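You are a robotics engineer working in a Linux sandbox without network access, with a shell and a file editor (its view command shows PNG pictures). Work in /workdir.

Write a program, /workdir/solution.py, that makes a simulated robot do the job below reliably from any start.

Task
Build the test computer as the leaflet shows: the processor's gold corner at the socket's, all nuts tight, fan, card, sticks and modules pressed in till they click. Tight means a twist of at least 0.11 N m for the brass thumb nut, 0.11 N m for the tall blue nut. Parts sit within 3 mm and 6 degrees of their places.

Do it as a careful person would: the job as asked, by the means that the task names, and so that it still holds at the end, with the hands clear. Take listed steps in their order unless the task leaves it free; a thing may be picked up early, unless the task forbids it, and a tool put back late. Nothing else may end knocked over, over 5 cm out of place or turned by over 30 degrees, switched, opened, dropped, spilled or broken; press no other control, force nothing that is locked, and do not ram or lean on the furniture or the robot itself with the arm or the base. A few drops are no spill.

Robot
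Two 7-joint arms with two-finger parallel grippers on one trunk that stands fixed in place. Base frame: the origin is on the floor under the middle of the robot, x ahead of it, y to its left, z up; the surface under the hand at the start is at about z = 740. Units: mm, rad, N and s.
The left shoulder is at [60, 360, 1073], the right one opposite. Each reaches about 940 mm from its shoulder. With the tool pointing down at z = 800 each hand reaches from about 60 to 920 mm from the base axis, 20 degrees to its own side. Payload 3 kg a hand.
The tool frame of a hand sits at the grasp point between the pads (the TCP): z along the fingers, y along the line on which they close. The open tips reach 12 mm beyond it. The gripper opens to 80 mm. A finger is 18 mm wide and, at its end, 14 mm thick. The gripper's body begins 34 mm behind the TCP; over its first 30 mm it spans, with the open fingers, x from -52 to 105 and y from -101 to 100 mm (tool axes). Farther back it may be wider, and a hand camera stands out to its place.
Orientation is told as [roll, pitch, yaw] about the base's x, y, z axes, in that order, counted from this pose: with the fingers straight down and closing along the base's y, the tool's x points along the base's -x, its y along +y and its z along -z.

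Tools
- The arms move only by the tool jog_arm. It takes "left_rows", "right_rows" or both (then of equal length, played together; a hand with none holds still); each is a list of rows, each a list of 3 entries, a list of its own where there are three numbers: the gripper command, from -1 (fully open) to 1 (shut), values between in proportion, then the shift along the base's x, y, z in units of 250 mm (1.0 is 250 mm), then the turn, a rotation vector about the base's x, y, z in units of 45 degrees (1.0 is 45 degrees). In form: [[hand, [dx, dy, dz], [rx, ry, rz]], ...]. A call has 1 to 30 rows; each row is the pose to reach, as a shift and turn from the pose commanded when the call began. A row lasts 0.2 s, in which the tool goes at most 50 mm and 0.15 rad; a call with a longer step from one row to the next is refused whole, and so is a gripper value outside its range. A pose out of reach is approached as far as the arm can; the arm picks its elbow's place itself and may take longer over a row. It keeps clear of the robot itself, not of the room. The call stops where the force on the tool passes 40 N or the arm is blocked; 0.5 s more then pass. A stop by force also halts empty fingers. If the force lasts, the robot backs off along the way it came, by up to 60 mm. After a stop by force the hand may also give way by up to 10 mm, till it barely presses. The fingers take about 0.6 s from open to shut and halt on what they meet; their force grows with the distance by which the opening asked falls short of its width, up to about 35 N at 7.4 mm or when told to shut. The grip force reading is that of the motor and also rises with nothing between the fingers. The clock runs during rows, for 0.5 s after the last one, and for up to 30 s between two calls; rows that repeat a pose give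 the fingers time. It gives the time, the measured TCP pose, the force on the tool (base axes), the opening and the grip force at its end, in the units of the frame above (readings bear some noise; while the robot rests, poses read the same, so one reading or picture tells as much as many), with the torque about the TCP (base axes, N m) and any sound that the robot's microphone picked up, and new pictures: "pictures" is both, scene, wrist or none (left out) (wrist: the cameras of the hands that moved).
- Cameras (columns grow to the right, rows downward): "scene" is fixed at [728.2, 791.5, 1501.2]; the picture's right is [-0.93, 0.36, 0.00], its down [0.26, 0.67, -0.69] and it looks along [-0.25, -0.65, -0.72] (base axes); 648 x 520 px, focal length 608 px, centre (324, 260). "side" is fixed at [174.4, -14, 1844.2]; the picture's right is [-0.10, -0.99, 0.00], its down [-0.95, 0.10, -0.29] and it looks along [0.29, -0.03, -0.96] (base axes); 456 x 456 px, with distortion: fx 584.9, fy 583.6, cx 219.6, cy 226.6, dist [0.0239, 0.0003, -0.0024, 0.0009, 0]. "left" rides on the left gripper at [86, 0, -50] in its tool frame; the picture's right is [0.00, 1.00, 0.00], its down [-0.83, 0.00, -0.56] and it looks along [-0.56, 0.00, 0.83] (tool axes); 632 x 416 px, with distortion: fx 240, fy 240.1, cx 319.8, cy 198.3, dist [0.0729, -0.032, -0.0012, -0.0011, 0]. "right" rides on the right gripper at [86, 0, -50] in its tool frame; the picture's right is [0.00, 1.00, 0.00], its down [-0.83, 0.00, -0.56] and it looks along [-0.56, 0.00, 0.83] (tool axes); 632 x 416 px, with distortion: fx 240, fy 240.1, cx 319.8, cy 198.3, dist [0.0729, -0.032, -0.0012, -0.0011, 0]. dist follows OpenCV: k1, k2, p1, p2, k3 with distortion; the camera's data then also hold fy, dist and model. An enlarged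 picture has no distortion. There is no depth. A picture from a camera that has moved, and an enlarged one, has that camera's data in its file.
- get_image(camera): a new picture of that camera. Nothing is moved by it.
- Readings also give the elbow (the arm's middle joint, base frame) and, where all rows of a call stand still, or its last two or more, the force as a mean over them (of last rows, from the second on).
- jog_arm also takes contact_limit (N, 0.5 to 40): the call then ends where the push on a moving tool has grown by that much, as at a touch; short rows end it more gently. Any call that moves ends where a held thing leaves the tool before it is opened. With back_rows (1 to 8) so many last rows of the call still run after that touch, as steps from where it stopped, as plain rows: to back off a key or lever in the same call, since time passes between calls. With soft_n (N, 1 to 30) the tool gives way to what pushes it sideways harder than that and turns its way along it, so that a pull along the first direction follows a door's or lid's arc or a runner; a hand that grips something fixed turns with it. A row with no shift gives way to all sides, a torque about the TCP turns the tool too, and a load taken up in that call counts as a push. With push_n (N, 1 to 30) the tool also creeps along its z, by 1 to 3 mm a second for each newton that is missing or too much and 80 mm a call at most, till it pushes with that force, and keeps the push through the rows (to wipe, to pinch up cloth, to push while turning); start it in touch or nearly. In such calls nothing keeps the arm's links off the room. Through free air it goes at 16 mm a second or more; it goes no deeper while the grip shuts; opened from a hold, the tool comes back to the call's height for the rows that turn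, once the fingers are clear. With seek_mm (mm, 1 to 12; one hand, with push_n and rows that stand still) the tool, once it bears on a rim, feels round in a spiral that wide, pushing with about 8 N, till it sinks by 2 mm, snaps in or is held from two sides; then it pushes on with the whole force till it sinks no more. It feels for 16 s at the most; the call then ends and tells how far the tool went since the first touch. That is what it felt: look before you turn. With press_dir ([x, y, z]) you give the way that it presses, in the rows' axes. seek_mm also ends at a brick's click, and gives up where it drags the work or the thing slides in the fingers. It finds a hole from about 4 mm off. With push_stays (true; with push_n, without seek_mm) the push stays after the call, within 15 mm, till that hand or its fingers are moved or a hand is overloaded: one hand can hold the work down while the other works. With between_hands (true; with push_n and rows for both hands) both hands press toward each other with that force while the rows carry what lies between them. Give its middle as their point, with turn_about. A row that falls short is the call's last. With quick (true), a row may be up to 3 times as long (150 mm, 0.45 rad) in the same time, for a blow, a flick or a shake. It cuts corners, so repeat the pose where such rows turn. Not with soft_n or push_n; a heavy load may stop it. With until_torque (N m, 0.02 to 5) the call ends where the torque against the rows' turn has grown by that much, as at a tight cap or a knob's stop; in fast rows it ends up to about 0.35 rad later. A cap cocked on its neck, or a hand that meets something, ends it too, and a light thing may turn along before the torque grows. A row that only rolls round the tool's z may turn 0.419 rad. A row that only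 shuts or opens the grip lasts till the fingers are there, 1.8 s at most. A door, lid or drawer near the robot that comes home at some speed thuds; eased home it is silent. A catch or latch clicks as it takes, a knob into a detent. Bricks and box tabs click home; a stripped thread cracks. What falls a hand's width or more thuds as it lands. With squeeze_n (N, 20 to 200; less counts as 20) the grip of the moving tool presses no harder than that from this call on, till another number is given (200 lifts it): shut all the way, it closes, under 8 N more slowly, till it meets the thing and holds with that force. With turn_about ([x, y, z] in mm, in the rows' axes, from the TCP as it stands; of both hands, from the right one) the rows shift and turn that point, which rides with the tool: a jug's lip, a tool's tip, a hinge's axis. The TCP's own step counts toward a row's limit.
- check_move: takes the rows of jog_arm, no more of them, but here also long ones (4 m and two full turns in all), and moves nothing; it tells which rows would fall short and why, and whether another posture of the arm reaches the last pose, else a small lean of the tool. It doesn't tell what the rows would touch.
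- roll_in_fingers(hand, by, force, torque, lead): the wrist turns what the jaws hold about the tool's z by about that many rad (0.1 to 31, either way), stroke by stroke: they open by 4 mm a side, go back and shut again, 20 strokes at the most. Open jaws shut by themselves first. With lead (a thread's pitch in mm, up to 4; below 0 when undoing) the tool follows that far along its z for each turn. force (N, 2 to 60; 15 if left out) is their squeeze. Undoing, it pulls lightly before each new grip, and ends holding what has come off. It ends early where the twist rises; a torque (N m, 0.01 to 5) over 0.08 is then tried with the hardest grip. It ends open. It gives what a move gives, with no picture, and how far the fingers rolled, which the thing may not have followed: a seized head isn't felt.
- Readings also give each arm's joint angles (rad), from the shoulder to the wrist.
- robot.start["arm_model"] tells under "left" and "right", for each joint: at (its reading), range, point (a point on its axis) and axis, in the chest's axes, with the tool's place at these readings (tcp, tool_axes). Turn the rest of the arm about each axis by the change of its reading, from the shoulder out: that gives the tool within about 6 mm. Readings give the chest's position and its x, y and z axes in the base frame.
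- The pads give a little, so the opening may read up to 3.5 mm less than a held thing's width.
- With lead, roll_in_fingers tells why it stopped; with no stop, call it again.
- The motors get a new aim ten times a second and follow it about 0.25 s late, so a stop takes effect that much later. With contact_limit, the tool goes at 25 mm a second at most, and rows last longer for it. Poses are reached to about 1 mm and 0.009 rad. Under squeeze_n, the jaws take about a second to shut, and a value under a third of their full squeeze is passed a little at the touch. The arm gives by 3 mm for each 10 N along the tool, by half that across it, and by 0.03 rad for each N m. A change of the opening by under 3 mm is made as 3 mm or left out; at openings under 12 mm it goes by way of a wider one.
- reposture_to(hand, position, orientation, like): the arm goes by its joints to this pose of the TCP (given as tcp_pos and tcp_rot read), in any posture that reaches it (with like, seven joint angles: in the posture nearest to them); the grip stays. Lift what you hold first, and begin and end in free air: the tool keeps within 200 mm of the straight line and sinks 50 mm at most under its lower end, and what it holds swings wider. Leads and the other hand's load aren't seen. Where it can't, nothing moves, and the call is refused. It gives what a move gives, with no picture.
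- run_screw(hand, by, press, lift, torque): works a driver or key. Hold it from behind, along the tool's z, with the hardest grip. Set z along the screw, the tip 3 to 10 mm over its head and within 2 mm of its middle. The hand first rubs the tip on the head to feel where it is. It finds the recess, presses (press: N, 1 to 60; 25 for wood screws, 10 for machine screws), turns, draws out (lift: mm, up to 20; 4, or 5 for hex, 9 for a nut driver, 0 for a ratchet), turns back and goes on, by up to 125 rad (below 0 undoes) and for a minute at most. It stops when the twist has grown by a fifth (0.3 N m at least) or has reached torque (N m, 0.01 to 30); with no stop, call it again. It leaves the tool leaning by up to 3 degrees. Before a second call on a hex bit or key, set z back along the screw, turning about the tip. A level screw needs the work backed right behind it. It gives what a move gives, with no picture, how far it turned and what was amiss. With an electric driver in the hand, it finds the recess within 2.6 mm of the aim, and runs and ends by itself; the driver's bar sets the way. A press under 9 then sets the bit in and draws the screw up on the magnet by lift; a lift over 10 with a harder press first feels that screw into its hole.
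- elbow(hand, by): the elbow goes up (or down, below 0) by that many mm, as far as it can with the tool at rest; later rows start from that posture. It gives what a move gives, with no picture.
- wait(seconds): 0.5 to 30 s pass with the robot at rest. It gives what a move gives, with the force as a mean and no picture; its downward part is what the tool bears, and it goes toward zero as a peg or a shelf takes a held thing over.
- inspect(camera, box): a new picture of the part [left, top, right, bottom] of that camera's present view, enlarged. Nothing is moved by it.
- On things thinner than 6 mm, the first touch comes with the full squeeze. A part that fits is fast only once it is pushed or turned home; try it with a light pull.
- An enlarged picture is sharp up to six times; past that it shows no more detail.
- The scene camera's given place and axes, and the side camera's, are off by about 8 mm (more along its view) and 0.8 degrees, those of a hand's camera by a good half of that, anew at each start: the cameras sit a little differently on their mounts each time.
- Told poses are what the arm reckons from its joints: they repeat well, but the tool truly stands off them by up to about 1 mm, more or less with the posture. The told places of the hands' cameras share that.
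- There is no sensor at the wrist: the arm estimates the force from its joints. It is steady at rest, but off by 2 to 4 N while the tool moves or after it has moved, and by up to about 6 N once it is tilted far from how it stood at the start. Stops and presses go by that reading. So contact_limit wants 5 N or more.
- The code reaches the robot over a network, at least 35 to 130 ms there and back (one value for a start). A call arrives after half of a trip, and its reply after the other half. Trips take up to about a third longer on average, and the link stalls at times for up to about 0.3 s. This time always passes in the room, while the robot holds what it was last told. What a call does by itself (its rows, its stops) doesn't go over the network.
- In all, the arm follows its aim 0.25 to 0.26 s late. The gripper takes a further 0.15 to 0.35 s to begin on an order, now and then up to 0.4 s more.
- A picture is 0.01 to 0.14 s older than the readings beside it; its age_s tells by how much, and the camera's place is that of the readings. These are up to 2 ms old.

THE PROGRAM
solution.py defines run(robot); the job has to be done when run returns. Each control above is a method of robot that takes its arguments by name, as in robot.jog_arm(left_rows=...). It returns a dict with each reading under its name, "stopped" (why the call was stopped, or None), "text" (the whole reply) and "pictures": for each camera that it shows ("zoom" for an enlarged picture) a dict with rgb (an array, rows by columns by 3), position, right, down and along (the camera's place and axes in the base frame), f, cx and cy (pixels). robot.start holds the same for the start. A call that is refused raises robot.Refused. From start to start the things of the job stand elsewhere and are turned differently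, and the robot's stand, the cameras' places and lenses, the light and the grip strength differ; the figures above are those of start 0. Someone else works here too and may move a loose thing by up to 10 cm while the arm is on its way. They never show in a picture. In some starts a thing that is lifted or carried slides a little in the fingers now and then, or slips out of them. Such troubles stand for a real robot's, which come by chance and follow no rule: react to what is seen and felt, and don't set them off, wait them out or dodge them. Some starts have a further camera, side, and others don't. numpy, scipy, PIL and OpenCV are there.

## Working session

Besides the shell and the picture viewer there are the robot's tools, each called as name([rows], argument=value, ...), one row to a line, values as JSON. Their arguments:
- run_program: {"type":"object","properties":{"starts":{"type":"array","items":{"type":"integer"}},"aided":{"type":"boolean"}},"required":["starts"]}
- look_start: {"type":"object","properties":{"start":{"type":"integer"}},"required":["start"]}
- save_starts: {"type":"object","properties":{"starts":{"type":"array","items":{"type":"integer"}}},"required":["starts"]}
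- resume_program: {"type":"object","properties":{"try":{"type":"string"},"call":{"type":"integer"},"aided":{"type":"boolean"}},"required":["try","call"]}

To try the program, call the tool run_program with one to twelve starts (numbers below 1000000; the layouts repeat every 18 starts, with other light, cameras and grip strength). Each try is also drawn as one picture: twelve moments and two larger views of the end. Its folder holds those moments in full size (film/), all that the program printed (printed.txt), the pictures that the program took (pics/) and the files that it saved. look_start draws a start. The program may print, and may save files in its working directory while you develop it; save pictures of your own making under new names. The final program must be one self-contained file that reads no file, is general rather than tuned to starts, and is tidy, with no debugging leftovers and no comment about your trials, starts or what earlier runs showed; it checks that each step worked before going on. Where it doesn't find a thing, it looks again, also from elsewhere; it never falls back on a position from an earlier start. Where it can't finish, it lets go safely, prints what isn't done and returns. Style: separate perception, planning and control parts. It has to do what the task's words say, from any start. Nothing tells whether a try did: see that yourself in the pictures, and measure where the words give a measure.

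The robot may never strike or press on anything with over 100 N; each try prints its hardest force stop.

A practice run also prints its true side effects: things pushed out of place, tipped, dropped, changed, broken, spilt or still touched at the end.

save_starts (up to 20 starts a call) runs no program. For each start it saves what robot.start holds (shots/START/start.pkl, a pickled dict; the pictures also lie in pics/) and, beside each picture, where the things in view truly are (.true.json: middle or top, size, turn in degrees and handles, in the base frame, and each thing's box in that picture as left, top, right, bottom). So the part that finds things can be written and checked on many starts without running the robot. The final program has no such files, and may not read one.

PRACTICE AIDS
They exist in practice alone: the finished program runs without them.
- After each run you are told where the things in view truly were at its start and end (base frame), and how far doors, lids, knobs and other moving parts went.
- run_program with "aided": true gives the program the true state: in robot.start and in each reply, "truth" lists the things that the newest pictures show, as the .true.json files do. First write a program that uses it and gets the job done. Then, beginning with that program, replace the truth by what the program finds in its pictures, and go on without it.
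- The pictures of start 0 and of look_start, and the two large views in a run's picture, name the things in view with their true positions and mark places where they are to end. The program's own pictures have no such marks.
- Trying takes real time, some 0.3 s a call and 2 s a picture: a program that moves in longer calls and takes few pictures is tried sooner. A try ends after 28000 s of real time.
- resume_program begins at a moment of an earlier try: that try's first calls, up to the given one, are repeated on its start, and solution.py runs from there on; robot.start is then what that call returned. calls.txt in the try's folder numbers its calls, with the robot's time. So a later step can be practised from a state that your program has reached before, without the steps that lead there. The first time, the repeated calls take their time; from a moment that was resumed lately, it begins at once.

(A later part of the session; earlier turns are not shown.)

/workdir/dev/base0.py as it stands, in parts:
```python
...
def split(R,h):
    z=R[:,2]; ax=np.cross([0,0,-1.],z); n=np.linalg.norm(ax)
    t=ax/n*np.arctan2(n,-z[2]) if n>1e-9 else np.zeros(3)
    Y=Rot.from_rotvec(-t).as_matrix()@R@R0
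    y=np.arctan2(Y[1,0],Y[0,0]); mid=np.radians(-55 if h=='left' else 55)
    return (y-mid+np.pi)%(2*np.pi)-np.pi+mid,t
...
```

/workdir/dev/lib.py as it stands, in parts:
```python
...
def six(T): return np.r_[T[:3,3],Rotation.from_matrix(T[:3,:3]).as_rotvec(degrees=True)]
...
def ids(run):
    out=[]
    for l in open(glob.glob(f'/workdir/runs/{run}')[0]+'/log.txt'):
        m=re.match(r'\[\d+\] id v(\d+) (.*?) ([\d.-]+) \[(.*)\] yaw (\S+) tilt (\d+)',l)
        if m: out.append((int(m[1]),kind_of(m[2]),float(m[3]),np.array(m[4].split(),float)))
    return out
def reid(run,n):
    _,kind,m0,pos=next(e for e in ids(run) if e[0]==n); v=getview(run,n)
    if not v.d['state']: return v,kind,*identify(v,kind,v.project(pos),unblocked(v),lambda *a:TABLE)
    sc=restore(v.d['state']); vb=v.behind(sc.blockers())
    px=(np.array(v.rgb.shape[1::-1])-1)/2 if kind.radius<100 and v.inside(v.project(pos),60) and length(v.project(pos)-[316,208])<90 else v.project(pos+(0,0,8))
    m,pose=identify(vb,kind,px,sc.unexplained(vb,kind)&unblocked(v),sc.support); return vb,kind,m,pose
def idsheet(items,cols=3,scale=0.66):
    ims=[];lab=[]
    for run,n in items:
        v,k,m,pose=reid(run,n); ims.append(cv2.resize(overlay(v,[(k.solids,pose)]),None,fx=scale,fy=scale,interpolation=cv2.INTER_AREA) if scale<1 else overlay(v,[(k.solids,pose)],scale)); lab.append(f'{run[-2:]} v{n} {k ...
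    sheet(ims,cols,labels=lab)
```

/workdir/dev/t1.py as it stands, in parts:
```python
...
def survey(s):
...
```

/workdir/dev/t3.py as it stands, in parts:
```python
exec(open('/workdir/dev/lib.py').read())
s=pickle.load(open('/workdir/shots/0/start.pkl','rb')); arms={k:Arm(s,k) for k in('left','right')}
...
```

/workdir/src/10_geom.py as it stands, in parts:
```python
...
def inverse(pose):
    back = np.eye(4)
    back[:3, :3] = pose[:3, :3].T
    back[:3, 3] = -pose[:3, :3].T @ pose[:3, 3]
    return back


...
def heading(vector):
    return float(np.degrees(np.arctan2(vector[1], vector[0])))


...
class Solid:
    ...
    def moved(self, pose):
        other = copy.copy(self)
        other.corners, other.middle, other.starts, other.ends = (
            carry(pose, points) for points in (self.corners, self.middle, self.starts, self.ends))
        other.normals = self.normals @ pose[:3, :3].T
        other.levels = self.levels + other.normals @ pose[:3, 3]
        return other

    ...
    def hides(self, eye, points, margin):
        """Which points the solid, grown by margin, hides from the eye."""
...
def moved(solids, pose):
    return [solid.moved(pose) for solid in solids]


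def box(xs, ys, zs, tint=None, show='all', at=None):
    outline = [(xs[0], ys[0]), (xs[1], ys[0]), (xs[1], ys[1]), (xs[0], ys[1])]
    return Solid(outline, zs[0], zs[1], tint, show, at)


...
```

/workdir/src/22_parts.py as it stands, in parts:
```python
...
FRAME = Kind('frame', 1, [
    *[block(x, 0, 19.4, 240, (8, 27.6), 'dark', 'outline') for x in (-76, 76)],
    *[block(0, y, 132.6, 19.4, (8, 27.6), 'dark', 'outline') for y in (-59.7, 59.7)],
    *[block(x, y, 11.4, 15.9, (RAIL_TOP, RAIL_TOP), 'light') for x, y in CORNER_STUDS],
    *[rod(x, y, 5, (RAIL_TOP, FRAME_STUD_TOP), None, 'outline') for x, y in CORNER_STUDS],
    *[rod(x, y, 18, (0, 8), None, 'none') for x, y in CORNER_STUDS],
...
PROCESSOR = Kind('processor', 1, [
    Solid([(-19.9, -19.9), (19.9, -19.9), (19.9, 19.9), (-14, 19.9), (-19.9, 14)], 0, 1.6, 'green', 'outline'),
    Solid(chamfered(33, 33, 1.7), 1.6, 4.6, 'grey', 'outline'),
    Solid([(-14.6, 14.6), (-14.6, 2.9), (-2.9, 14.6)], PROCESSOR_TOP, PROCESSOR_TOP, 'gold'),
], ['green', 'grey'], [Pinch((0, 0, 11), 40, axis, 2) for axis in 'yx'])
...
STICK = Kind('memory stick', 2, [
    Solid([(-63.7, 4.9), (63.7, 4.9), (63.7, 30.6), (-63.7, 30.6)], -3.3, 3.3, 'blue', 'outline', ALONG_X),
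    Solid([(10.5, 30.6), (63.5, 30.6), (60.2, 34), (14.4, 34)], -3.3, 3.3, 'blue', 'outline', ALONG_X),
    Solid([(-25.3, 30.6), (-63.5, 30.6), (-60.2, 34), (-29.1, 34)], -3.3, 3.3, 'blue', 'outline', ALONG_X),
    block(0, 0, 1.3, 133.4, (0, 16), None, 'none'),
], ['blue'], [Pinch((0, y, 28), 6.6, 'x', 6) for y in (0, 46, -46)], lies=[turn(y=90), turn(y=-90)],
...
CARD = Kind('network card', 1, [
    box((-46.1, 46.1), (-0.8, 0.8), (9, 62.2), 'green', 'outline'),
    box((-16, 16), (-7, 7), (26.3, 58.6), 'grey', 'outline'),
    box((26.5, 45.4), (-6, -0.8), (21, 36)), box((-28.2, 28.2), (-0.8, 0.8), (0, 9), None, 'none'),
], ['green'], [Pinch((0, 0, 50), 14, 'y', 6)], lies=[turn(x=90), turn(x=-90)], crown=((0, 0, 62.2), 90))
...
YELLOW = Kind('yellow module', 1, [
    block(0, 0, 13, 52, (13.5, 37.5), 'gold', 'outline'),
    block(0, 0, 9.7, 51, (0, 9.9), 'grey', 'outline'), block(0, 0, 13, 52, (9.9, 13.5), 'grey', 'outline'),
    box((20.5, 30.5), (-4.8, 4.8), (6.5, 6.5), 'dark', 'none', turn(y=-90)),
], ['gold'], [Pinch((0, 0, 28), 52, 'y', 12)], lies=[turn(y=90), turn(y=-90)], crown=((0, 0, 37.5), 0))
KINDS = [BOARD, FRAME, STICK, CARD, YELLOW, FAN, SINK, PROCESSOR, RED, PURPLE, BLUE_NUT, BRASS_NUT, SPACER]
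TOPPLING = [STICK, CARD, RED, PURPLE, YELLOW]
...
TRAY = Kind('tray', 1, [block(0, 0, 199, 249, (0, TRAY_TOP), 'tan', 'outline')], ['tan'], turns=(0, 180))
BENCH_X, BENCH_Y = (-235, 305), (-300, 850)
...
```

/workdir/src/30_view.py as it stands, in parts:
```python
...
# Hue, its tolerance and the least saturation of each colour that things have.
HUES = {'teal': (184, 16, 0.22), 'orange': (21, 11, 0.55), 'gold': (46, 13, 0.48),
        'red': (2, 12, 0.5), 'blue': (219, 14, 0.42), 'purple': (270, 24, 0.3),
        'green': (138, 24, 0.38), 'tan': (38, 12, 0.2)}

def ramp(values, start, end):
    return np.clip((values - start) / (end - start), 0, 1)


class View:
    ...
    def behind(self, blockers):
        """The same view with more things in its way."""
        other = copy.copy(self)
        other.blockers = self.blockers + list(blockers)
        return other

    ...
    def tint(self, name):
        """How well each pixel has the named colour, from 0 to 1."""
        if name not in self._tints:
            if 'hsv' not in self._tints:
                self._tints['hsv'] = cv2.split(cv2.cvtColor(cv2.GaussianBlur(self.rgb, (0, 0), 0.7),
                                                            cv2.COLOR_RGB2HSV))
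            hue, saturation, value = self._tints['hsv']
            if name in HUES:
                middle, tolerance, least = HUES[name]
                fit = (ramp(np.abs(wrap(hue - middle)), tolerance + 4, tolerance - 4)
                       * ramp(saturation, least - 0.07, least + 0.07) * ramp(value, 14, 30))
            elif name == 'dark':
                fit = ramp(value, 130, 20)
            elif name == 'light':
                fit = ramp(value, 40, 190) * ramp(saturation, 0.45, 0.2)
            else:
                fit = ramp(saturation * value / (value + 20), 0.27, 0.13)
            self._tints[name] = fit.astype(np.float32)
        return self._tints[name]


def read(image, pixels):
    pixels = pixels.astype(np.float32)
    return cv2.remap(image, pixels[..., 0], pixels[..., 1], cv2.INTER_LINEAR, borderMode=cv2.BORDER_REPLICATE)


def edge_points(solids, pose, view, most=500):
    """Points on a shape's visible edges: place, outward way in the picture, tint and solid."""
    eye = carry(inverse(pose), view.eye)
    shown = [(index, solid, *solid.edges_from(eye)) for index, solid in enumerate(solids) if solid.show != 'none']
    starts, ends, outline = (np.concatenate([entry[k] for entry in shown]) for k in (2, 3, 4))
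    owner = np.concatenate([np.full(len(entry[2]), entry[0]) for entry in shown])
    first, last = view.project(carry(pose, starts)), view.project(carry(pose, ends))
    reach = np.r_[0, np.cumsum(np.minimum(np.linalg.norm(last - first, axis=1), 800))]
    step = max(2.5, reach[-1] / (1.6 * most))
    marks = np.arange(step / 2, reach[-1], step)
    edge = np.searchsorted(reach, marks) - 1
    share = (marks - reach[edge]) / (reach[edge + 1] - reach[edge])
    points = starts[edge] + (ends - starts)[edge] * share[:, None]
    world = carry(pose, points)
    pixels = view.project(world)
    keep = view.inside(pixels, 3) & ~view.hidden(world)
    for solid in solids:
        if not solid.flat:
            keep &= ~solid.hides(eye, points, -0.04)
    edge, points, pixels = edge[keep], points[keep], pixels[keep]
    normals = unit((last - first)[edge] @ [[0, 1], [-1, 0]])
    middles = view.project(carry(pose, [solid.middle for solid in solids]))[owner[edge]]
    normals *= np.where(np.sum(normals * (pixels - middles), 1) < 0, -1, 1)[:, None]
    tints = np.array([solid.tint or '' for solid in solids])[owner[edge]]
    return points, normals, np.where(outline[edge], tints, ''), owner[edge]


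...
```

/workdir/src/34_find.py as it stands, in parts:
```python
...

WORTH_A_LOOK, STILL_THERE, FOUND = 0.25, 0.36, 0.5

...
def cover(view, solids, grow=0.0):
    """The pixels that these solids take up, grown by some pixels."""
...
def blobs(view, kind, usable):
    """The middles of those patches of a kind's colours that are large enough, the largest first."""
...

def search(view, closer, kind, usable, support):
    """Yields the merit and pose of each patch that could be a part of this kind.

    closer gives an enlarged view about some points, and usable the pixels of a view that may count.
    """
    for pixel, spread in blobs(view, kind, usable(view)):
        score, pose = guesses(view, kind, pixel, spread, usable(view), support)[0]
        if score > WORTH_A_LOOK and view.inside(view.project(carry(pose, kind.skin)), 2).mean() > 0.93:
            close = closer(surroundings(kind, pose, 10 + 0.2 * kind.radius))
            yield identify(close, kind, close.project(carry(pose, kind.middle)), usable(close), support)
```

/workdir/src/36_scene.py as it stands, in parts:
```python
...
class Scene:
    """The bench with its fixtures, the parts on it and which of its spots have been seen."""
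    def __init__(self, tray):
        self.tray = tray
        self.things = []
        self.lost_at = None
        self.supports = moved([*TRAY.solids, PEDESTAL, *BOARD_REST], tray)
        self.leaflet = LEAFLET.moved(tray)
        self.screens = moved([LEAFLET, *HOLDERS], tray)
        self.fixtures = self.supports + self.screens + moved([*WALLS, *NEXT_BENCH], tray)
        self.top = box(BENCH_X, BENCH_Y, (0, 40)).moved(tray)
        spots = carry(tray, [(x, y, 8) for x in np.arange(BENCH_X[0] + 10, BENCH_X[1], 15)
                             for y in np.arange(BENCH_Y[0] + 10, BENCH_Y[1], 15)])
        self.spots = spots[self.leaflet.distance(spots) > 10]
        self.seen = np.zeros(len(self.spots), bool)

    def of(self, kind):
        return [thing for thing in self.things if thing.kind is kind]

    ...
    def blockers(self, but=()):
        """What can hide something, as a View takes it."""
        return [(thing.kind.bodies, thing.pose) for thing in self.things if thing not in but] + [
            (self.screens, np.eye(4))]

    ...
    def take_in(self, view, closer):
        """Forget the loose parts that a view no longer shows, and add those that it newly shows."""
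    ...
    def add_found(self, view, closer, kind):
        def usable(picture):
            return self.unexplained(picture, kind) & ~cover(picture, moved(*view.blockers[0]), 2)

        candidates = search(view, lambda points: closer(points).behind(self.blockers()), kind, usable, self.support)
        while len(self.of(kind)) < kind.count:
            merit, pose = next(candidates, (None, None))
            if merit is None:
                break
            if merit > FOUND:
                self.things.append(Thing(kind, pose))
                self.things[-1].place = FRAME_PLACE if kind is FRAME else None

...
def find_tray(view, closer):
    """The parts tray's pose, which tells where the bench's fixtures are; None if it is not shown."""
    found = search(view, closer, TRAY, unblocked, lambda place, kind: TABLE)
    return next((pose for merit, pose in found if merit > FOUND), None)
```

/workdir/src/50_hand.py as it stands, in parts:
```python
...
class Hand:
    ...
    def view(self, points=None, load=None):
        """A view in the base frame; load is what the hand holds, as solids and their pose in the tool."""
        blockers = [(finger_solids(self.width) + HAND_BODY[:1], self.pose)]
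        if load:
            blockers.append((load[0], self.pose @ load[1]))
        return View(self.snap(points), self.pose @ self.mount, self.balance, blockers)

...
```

```bash
cd /workdir; cat > dev/sub.py <<'E'
import os; os.chdir('/workdir/src')
def sub(path, a, b):
    import glob; path=glob.glob(path+'*')[0]
    s=open(path).read(); assert s.count(a)==1,(path,a,s.count(a)); open(path,'w').write(s.replace(a,b))
E
python3 - <<'E'
exec(open('/workdir/dev/sub.py').read())
sub('30',"""'gold': (46, 13, 0.48),
        'red': (2, 12, 0.5), 'blue': (219, 14, 0.42), 'purple': (270, 24, 0.3),
        'green': (138, 24, 0.38), 'tan': (38, 12, 0.2)}""","""'gold': (59, 26, 0.48),
        'red': (2, 10, 0.5), 'blue': (219, 16, 0.3), 'purple': (270, 24, 0.24),
        'green': (128, 34, 0.25), 'tan': (38, 12, 0.2)}""")
sub('30',"fit = ramp(value, 130, 20)\n","fit = ramp(value, 130, 20) * (1 - self.tint('teal') * ramp(value, 30, 55))\n")
sub('30',"""    return points, normals, np.where(outline[edge], tints, ''), owner[edge]
""","""    tints = np.where(outline[edge], tints, '')
    beside = points + 0.6 * normals @ (pose[:3, :3].T @ view.camera[:3, :2]).T
    keep = np.ones(len(points), bool)
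    for solid in solids:
        own = tints == solid.tint
        if own.any() and not solid.flat:
            keep[own] &= ~solid.hides(eye, 2 * beside[own] - eye, 0.0)
    return points[keep], normals[keep], tints[keep], owner[edge][keep]
""")
sub('30','''    """Points on a shape's visible edges: place, outward way in the picture, tint and solid."""''','''    """Points on a shape's visible edges: place, outward way in the picture, tint and solid.

    An edge with the shape's own colour on both sides is left out.
    """''')
sub('34',"def search(view, closer, kind, usable, support):","def search(view, closer, kind, usable, support, ground=True):")
sub('34',"""    closer gives an enlarged view about some points, and usable the pixels of a view that may count.
""","""    closer gives an enlarged view about some points and usable the pixels of a view that may count;
    ground marks the pixels where a patch may lie.
""")
sub('34',"blobs(view, kind, usable(view)):","blobs(view, kind, usable(view) & ground):")
sub('34',"2).mean() > 0.93:","2).mean() > 0.97:")
sub('36',"""        candidates = search(view, lambda points: closer(points).behind(self.blockers()), kind, usable, self.support)
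""","""        candidates = search(view, lambda points: closer(points).behind(self.blockers()), kind, usable, self.support,
                            cover(view, [self.ground]))
""")
sub('36',"        self.top = box(BENCH_X, BENCH_Y, (0, 40)).moved(tray)\n","        self.top = box(BENCH_X, BENCH_Y, (0, 40)).moved(tray)\n        self.ground = box(BENCH_X + np.array([8, -8]), BENCH_Y + np.array([8, -8]), (0, 1)).moved(tray)\n")
E
cat > /tmp/a.py <<'E'
exec(open('/workdir/dev/lib.py').read())
for s in range(54,60):
    run=f'018*{s}'; o=[]
    for n,k,m,p in ids(run):
        if m>0.33 and k is not TRAY:
            v,k,m2,pose=reid(run,n); o.append(f'{k.name[:3]}{n}:{m:.2f}>{m2:.2f}'.replace('0.','.')+(f' {pose[:2,3].round(1)}' if k is FRAME else ''))
    print(s,*o,flush=True)
E
OMP_NUM_THREADS=1 python3 /tmp/a.py
```

```text
54 fra10:.57>.61 [624.   30.7] mem11:.39>.63 mem14:.40>.64 yel15:.51>.56 fan16:.39>.38 fan17:.39>.39 fan18:.85>.84 hea19:.77>.80 red20:.59>.52 pur21:.56>.62 blu23:.80>.85 blu24:.79>.84 bra25:.38>.73 bra29:.58>.76 bra30:.45>.62 spa31:.81>.81 spa32:.50>.50 spa34:.35>.43 mai36:.75>.75 net37:.62>.63 pro38:.76>.78 bra39:.66>.75 bra40:.66>.78 bra41:.67>.67 spa42:.87>.87
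55 fra10:.56>.59 [623.8 -23.7] mem11:.37>.53 mem12:.37>.53 yel14:.53>.53 fan15:.40>.40 fan16:.85>.85 hea17:.77>.80 red19:.63>.54 pur20:.61>.66 blu21:.34>.35 blu22:.85>.89 blu24:.82>.47 bra25:.47>.69 bra26:.54>.68 bra31:.65>.90 bra32:.58>.83 bra33:.69>.69 bra34:.69>.69 spa35:.80>.80 spa36:.83>.83 mai38:.72>.72 net39:.59>.60 pro40:.70>.72 bra42:.45>.84
56 mem10:.39>.63 mem11:.39>.64 yel14:.60>.65 fan16:.42>.43 fan17:.37>.38 fan19:.88>.88 red22:.59>.58 pur23:.35>.36 blu26:.79>.86 blu27:.82>.85 bra28:.44>.85 fra31:.60>.74 [624.7 -19.7] pro36:.73>.79 pur37:.65>.69 bra38:.34>.33 bra39:.62>.82 bra40:.68>.69 bra41:.65>.76 bra42:.61>.88 spa43:.87>.87 spa44:.85>.85 spa45:.73>.73 mai47:.67>.67 net48:.64>.60 spa49:.82>.82 bra51:.49>.83 bra52:.45>.84
57 fra10:.52>.63 [571.7 -21.4] mem11:.46>.69 mem12:.45>.68 yel13:.52>.55 fan15:.39>.39 fan16:.89>.89 hea19:.80>.83 red21:.61>.57 pur22:.43>.65 blu23:.34>.34 blu25:.83>.87 blu26:.86>.90 bra27:.69>.88 mai29:.78>.78 pro32:.77>.81 pur33:.67>.73 bra34:.65>.76 bra35:.63>.82 bra36:.66>.77 spa37:.91>.91 net39:.61>.58 spa40:.86>.86
58 fra10:.54>.60 [674.6  26. ] mem11:.43>.65 mem12:.42>.63 yel13:.63>.63 fan14:.39>.39 fan15:.38>.39 fan16:.82>.82 hea17:.75>.80 red19:.61>.57 pur20:.61>.66 blu22:.81>.45 blu24:.81>.86 bra25:.45>.84 bra26:.52>.70 pro30:.75>.79 bra31:.34>.38 bra32:.64>.83 bra33:.71>.71 bra34:.68>.71 bra35:.62>.84 spa36:.86>.86 spa37:.92>.27 spa38:.78>.78 spa39:.81>.81 mai41:.80>.80 net42:.62>.63 bra44:.57>.89
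59 fra10:.54>.60 [673.8  24.8] mem11:.36>.52 mem12:.36>.52 yel15:.61>.67 fan17:.38>.38 fan18:.88>.88 red20:.64>.54 pur21:.53>.49 blu24:.82>.86 blu25:.81>.85 bra26:.34>.64 bra27:.46>.85 mai29:.68>.68 net32:.45>.53 bra34:.63>.81 bra35:.62>.83 bra36:.68>.71 bra37:.68>.68 spa38:.83>.82 net40:.59>.62 pro41:.73>.75 spa42:.87>.87 spa43:.75>.76 spa44:.80>.80
```

```bash
cd /workdir; cat > /tmp/a.py <<'E'
exec(open('/workdir/dev/lib.py').read())
idsheet([('018*54',20),('018*59',21),('018*54',32),('018*54',15),('018*55',14),('018*59',11),('018*59',10),('018*57',39),('018*54',34)],3,0.66)
E
OMP_NUM_THREADS=1 python3 /tmp/a.py
```

```text
(no output)
```

View /workdir/v/a.png

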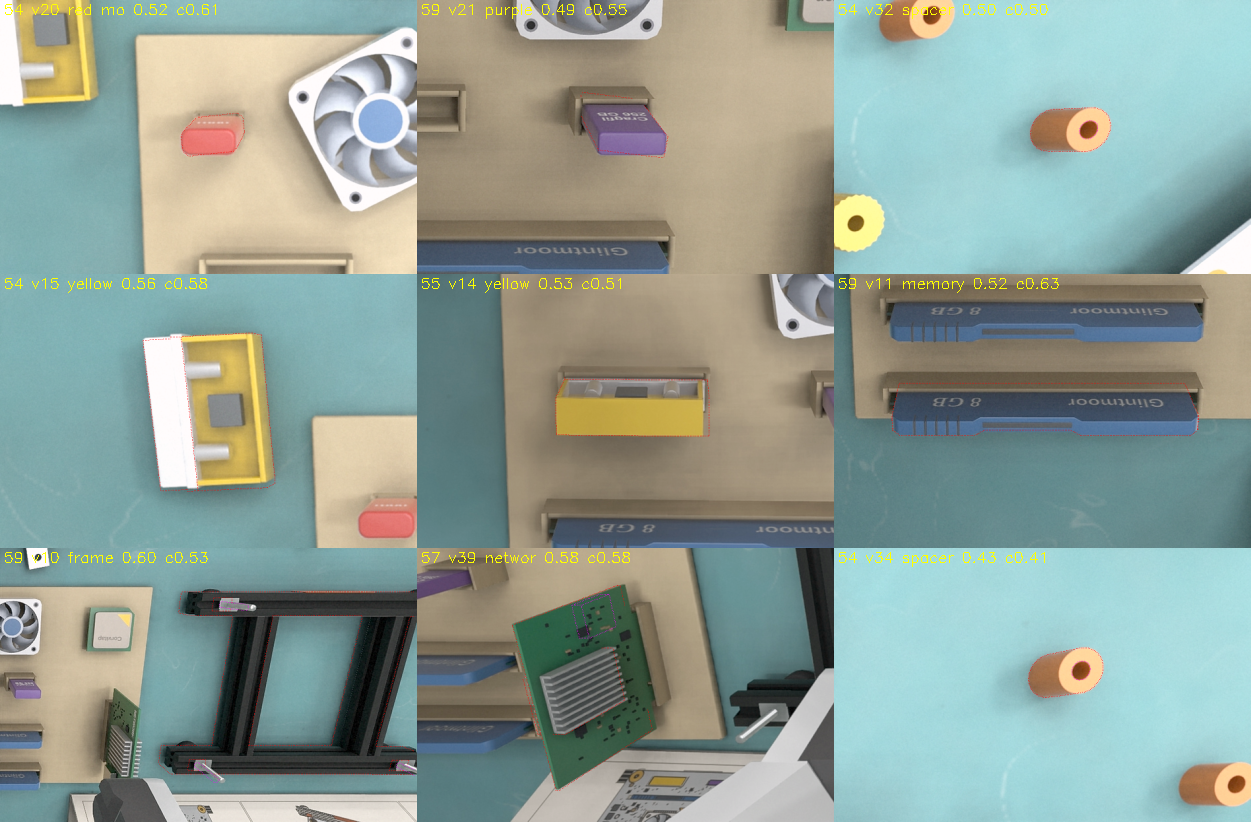

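```bash
cd /workdir; python3 - <<'E'
exec(open('/workdir/dev/sub.py').read())
sub('30',"'orange': (21, 11, 0.55)","'orange': (22, 11, 0.45)")
sub('30',"'red': (2, 10, 0.5)","'red': (1, 10, 0.4)")
sub('34',"WORTH_A_LOOK, STILL_THERE, FOUND = 0.25, 0.36, 0.5","# Merits: enough for a closer look, to confirm a known part, and to count a thin or a stout part as found.\nWORTH_A_LOOK, STILL_THERE, THIN_FOUND, FOUND = 0.25, 0.36, 0.42, 0.52")
sub('36',"            if merit > FOUND:\n","            if merit > (THIN_FOUND if kind in TOPPLING else FOUND):\n")
E
cat > dev/t2.py <<'E'
exec(open('/workdir/dev/t1.py').read().split("if __name__")[0])
FOUND=0.47
for s in map(int,sys.argv[1:]):
    V,truth=survey(s)
    sc=Scene(find_tray(V[0],lambda p:V[0]))
    for v in V: sc.take_in(v,lambda p:v)
    miss=[k.name for k in KINDS if len(sc.of(k))<k.count]
    print(s%18,'MISS',miss,'F',[six(inverse(sc.tray)@t.pose)[[0,1,5]].round() for t in sc.of(FRAME)],[(t.kind.name[:3],round(heading(t.pose[:3,1])-90),t.pose[2,:3].round(1)) for t in sc.things if t.kind is YELLOW or (t.kind in(STICK,CARD,PROCESSOR) and t.pose[1,1]<0.9)],flush=True)
    pickle.dump((dict(tray=sc.tray,seen=np.packbits(sc.seen),things=[(t.kind.name,t.pose,0 if t.place else None,False) for t in sc.things]),truth),open(f'/workdir/dev/scene{s%18}.pkl','wb'))
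E
export OMP_NUM_THREADS=1; (python3 dev/t2.py 36 37 38 39 40 41 42 43 44 > /tmp/o1 2>&1 &) ; python3 dev/t2.py 45 46 47 48 49 50 51 52 53 > /tmp/o2 2>&1; sleep 15; cat /tmp/o1 /tmp/o2 | sed 's/array//g'
```

```text
0 MISS ['spacer'] F [([ -9., 275.,   0.])] [('mem', -180, ([0., 0., 1.])), ('yel', -88, ([1., 0., 0.]))]
1 MISS ['processor', 'brass nut', 'spacer'] F [([-10., 275.,  -0.])] [('yel', -180, ([0., 0., 1.]))]
2 MISS [] F [([-10., 275.,   0.])] [('net', -179, ([0., 0., 1.])), ('yel', 24, ([1., 0., 0.]))]
3 MISS ['spacer'] F [([-11., 275.,   0.])] [('mem', -180, ([0., 0., 1.])), ('yel', -140, ([1., 0., 0.]))]
4 MISS ['brass nut'] F [([-10., 275.,  -0.])] [('yel', -168, ([0., 0., 1.]))]
5 MISS [] F [([-10., 275.,  -0.])] [('mem', -180, ([0., 0., 1.])), ('yel', -182, ([1., 0., 0.])), ('net', -180, ([0., 0., 1.]))]
6 MISS [] F [([ -9., 275.,  -0.])] [('yel', -134, ([1., 0., 0.]))]
7 MISS ['brass nut', 'spacer'] F [([ -9., 274.,  -0.])] [('yel', 37, ([1., 0., 0.])), ('net', -180, ([0., 0., 1.]))]
8 MISS ['spacer'] F [([-10., 275.,   0.])] [('mem', -182, ([0., 0., 1.])), ('yel', -102, ([1., 0., 0.]))]
9 MISS ['spacer'] F [([-10., 275.,   0.])] [('yel', -176, ([1., 0., 0.]))]
10 MISS [] F [([ -9., 275.,  -0.])] [('yel', 1, ([1., 0., 0.]))]
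11 MISS ['spacer'] F [([-10., 276.,  -0.])] [('yel', 80, ([1., 0., 0.])), ('net', -179, ([0., 0., 1.]))]
12 MISS ['spacer'] F [([ -9., 276.,   0.])] [('mem', -180, ([0., 0., 1.])), ('yel', -180, ([0., 0., 1.]))]
13 MISS ['brass nut'] F [([-10., 275.,   0.])] [('yel', -263, ([1., 0., 0.]))]
14 MISS ['brass nut'] F [([-12., 274.,   0.])] [('yel', 51, ([1., 0., 0.]))]
15 MISS ['brass nut', 'spacer'] F [([ -9., 276.,   0.])] [('yel', -143, ([1., 0., 0.]))]
16 MISS [] F [([-11., 275.,  -0.])] [('yel', -82, ([1., 0., 0.]))]
17 MISS ['brass nut'] F [([ -9., 276.,   0.])] [('yel', -207, ([1., 0., 0.]))]
```

```bash
cd /workdir; ls; wc -l src/*; cat dev/build.sh; cat dev/cfg.json
```

```text
__pycache__
dev
mosaic.py
pics
runs
shots
solution.py
src
start0
v
    24 src/00_head.py
   190 src/10_geom.py
    42 src/20_robot.py
   198 src/22_parts.py
   236 src/30_view.py
    14 src/32_camera.py
   169 src/34_find.py
   124 src/36_scene.py
    98 src/40_arm.py
    64 src/42_clear.py
   274 src/44_plan.py
   118 src/50_hand.py
    80 src/52_eyes.py
   282 src/54_handling.py
   132 src/60_job.py
  2045 total
#!/bin/bash
# build.sh [extra files]: solution.py = src + extras
cd /workdir; cat src/*.py "$@" | sed -e :a -e '/^\n*$/{$d;N;ba' -e '}' > solution.py; python3 -m py_compile solution.py
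{"stop":1}
```

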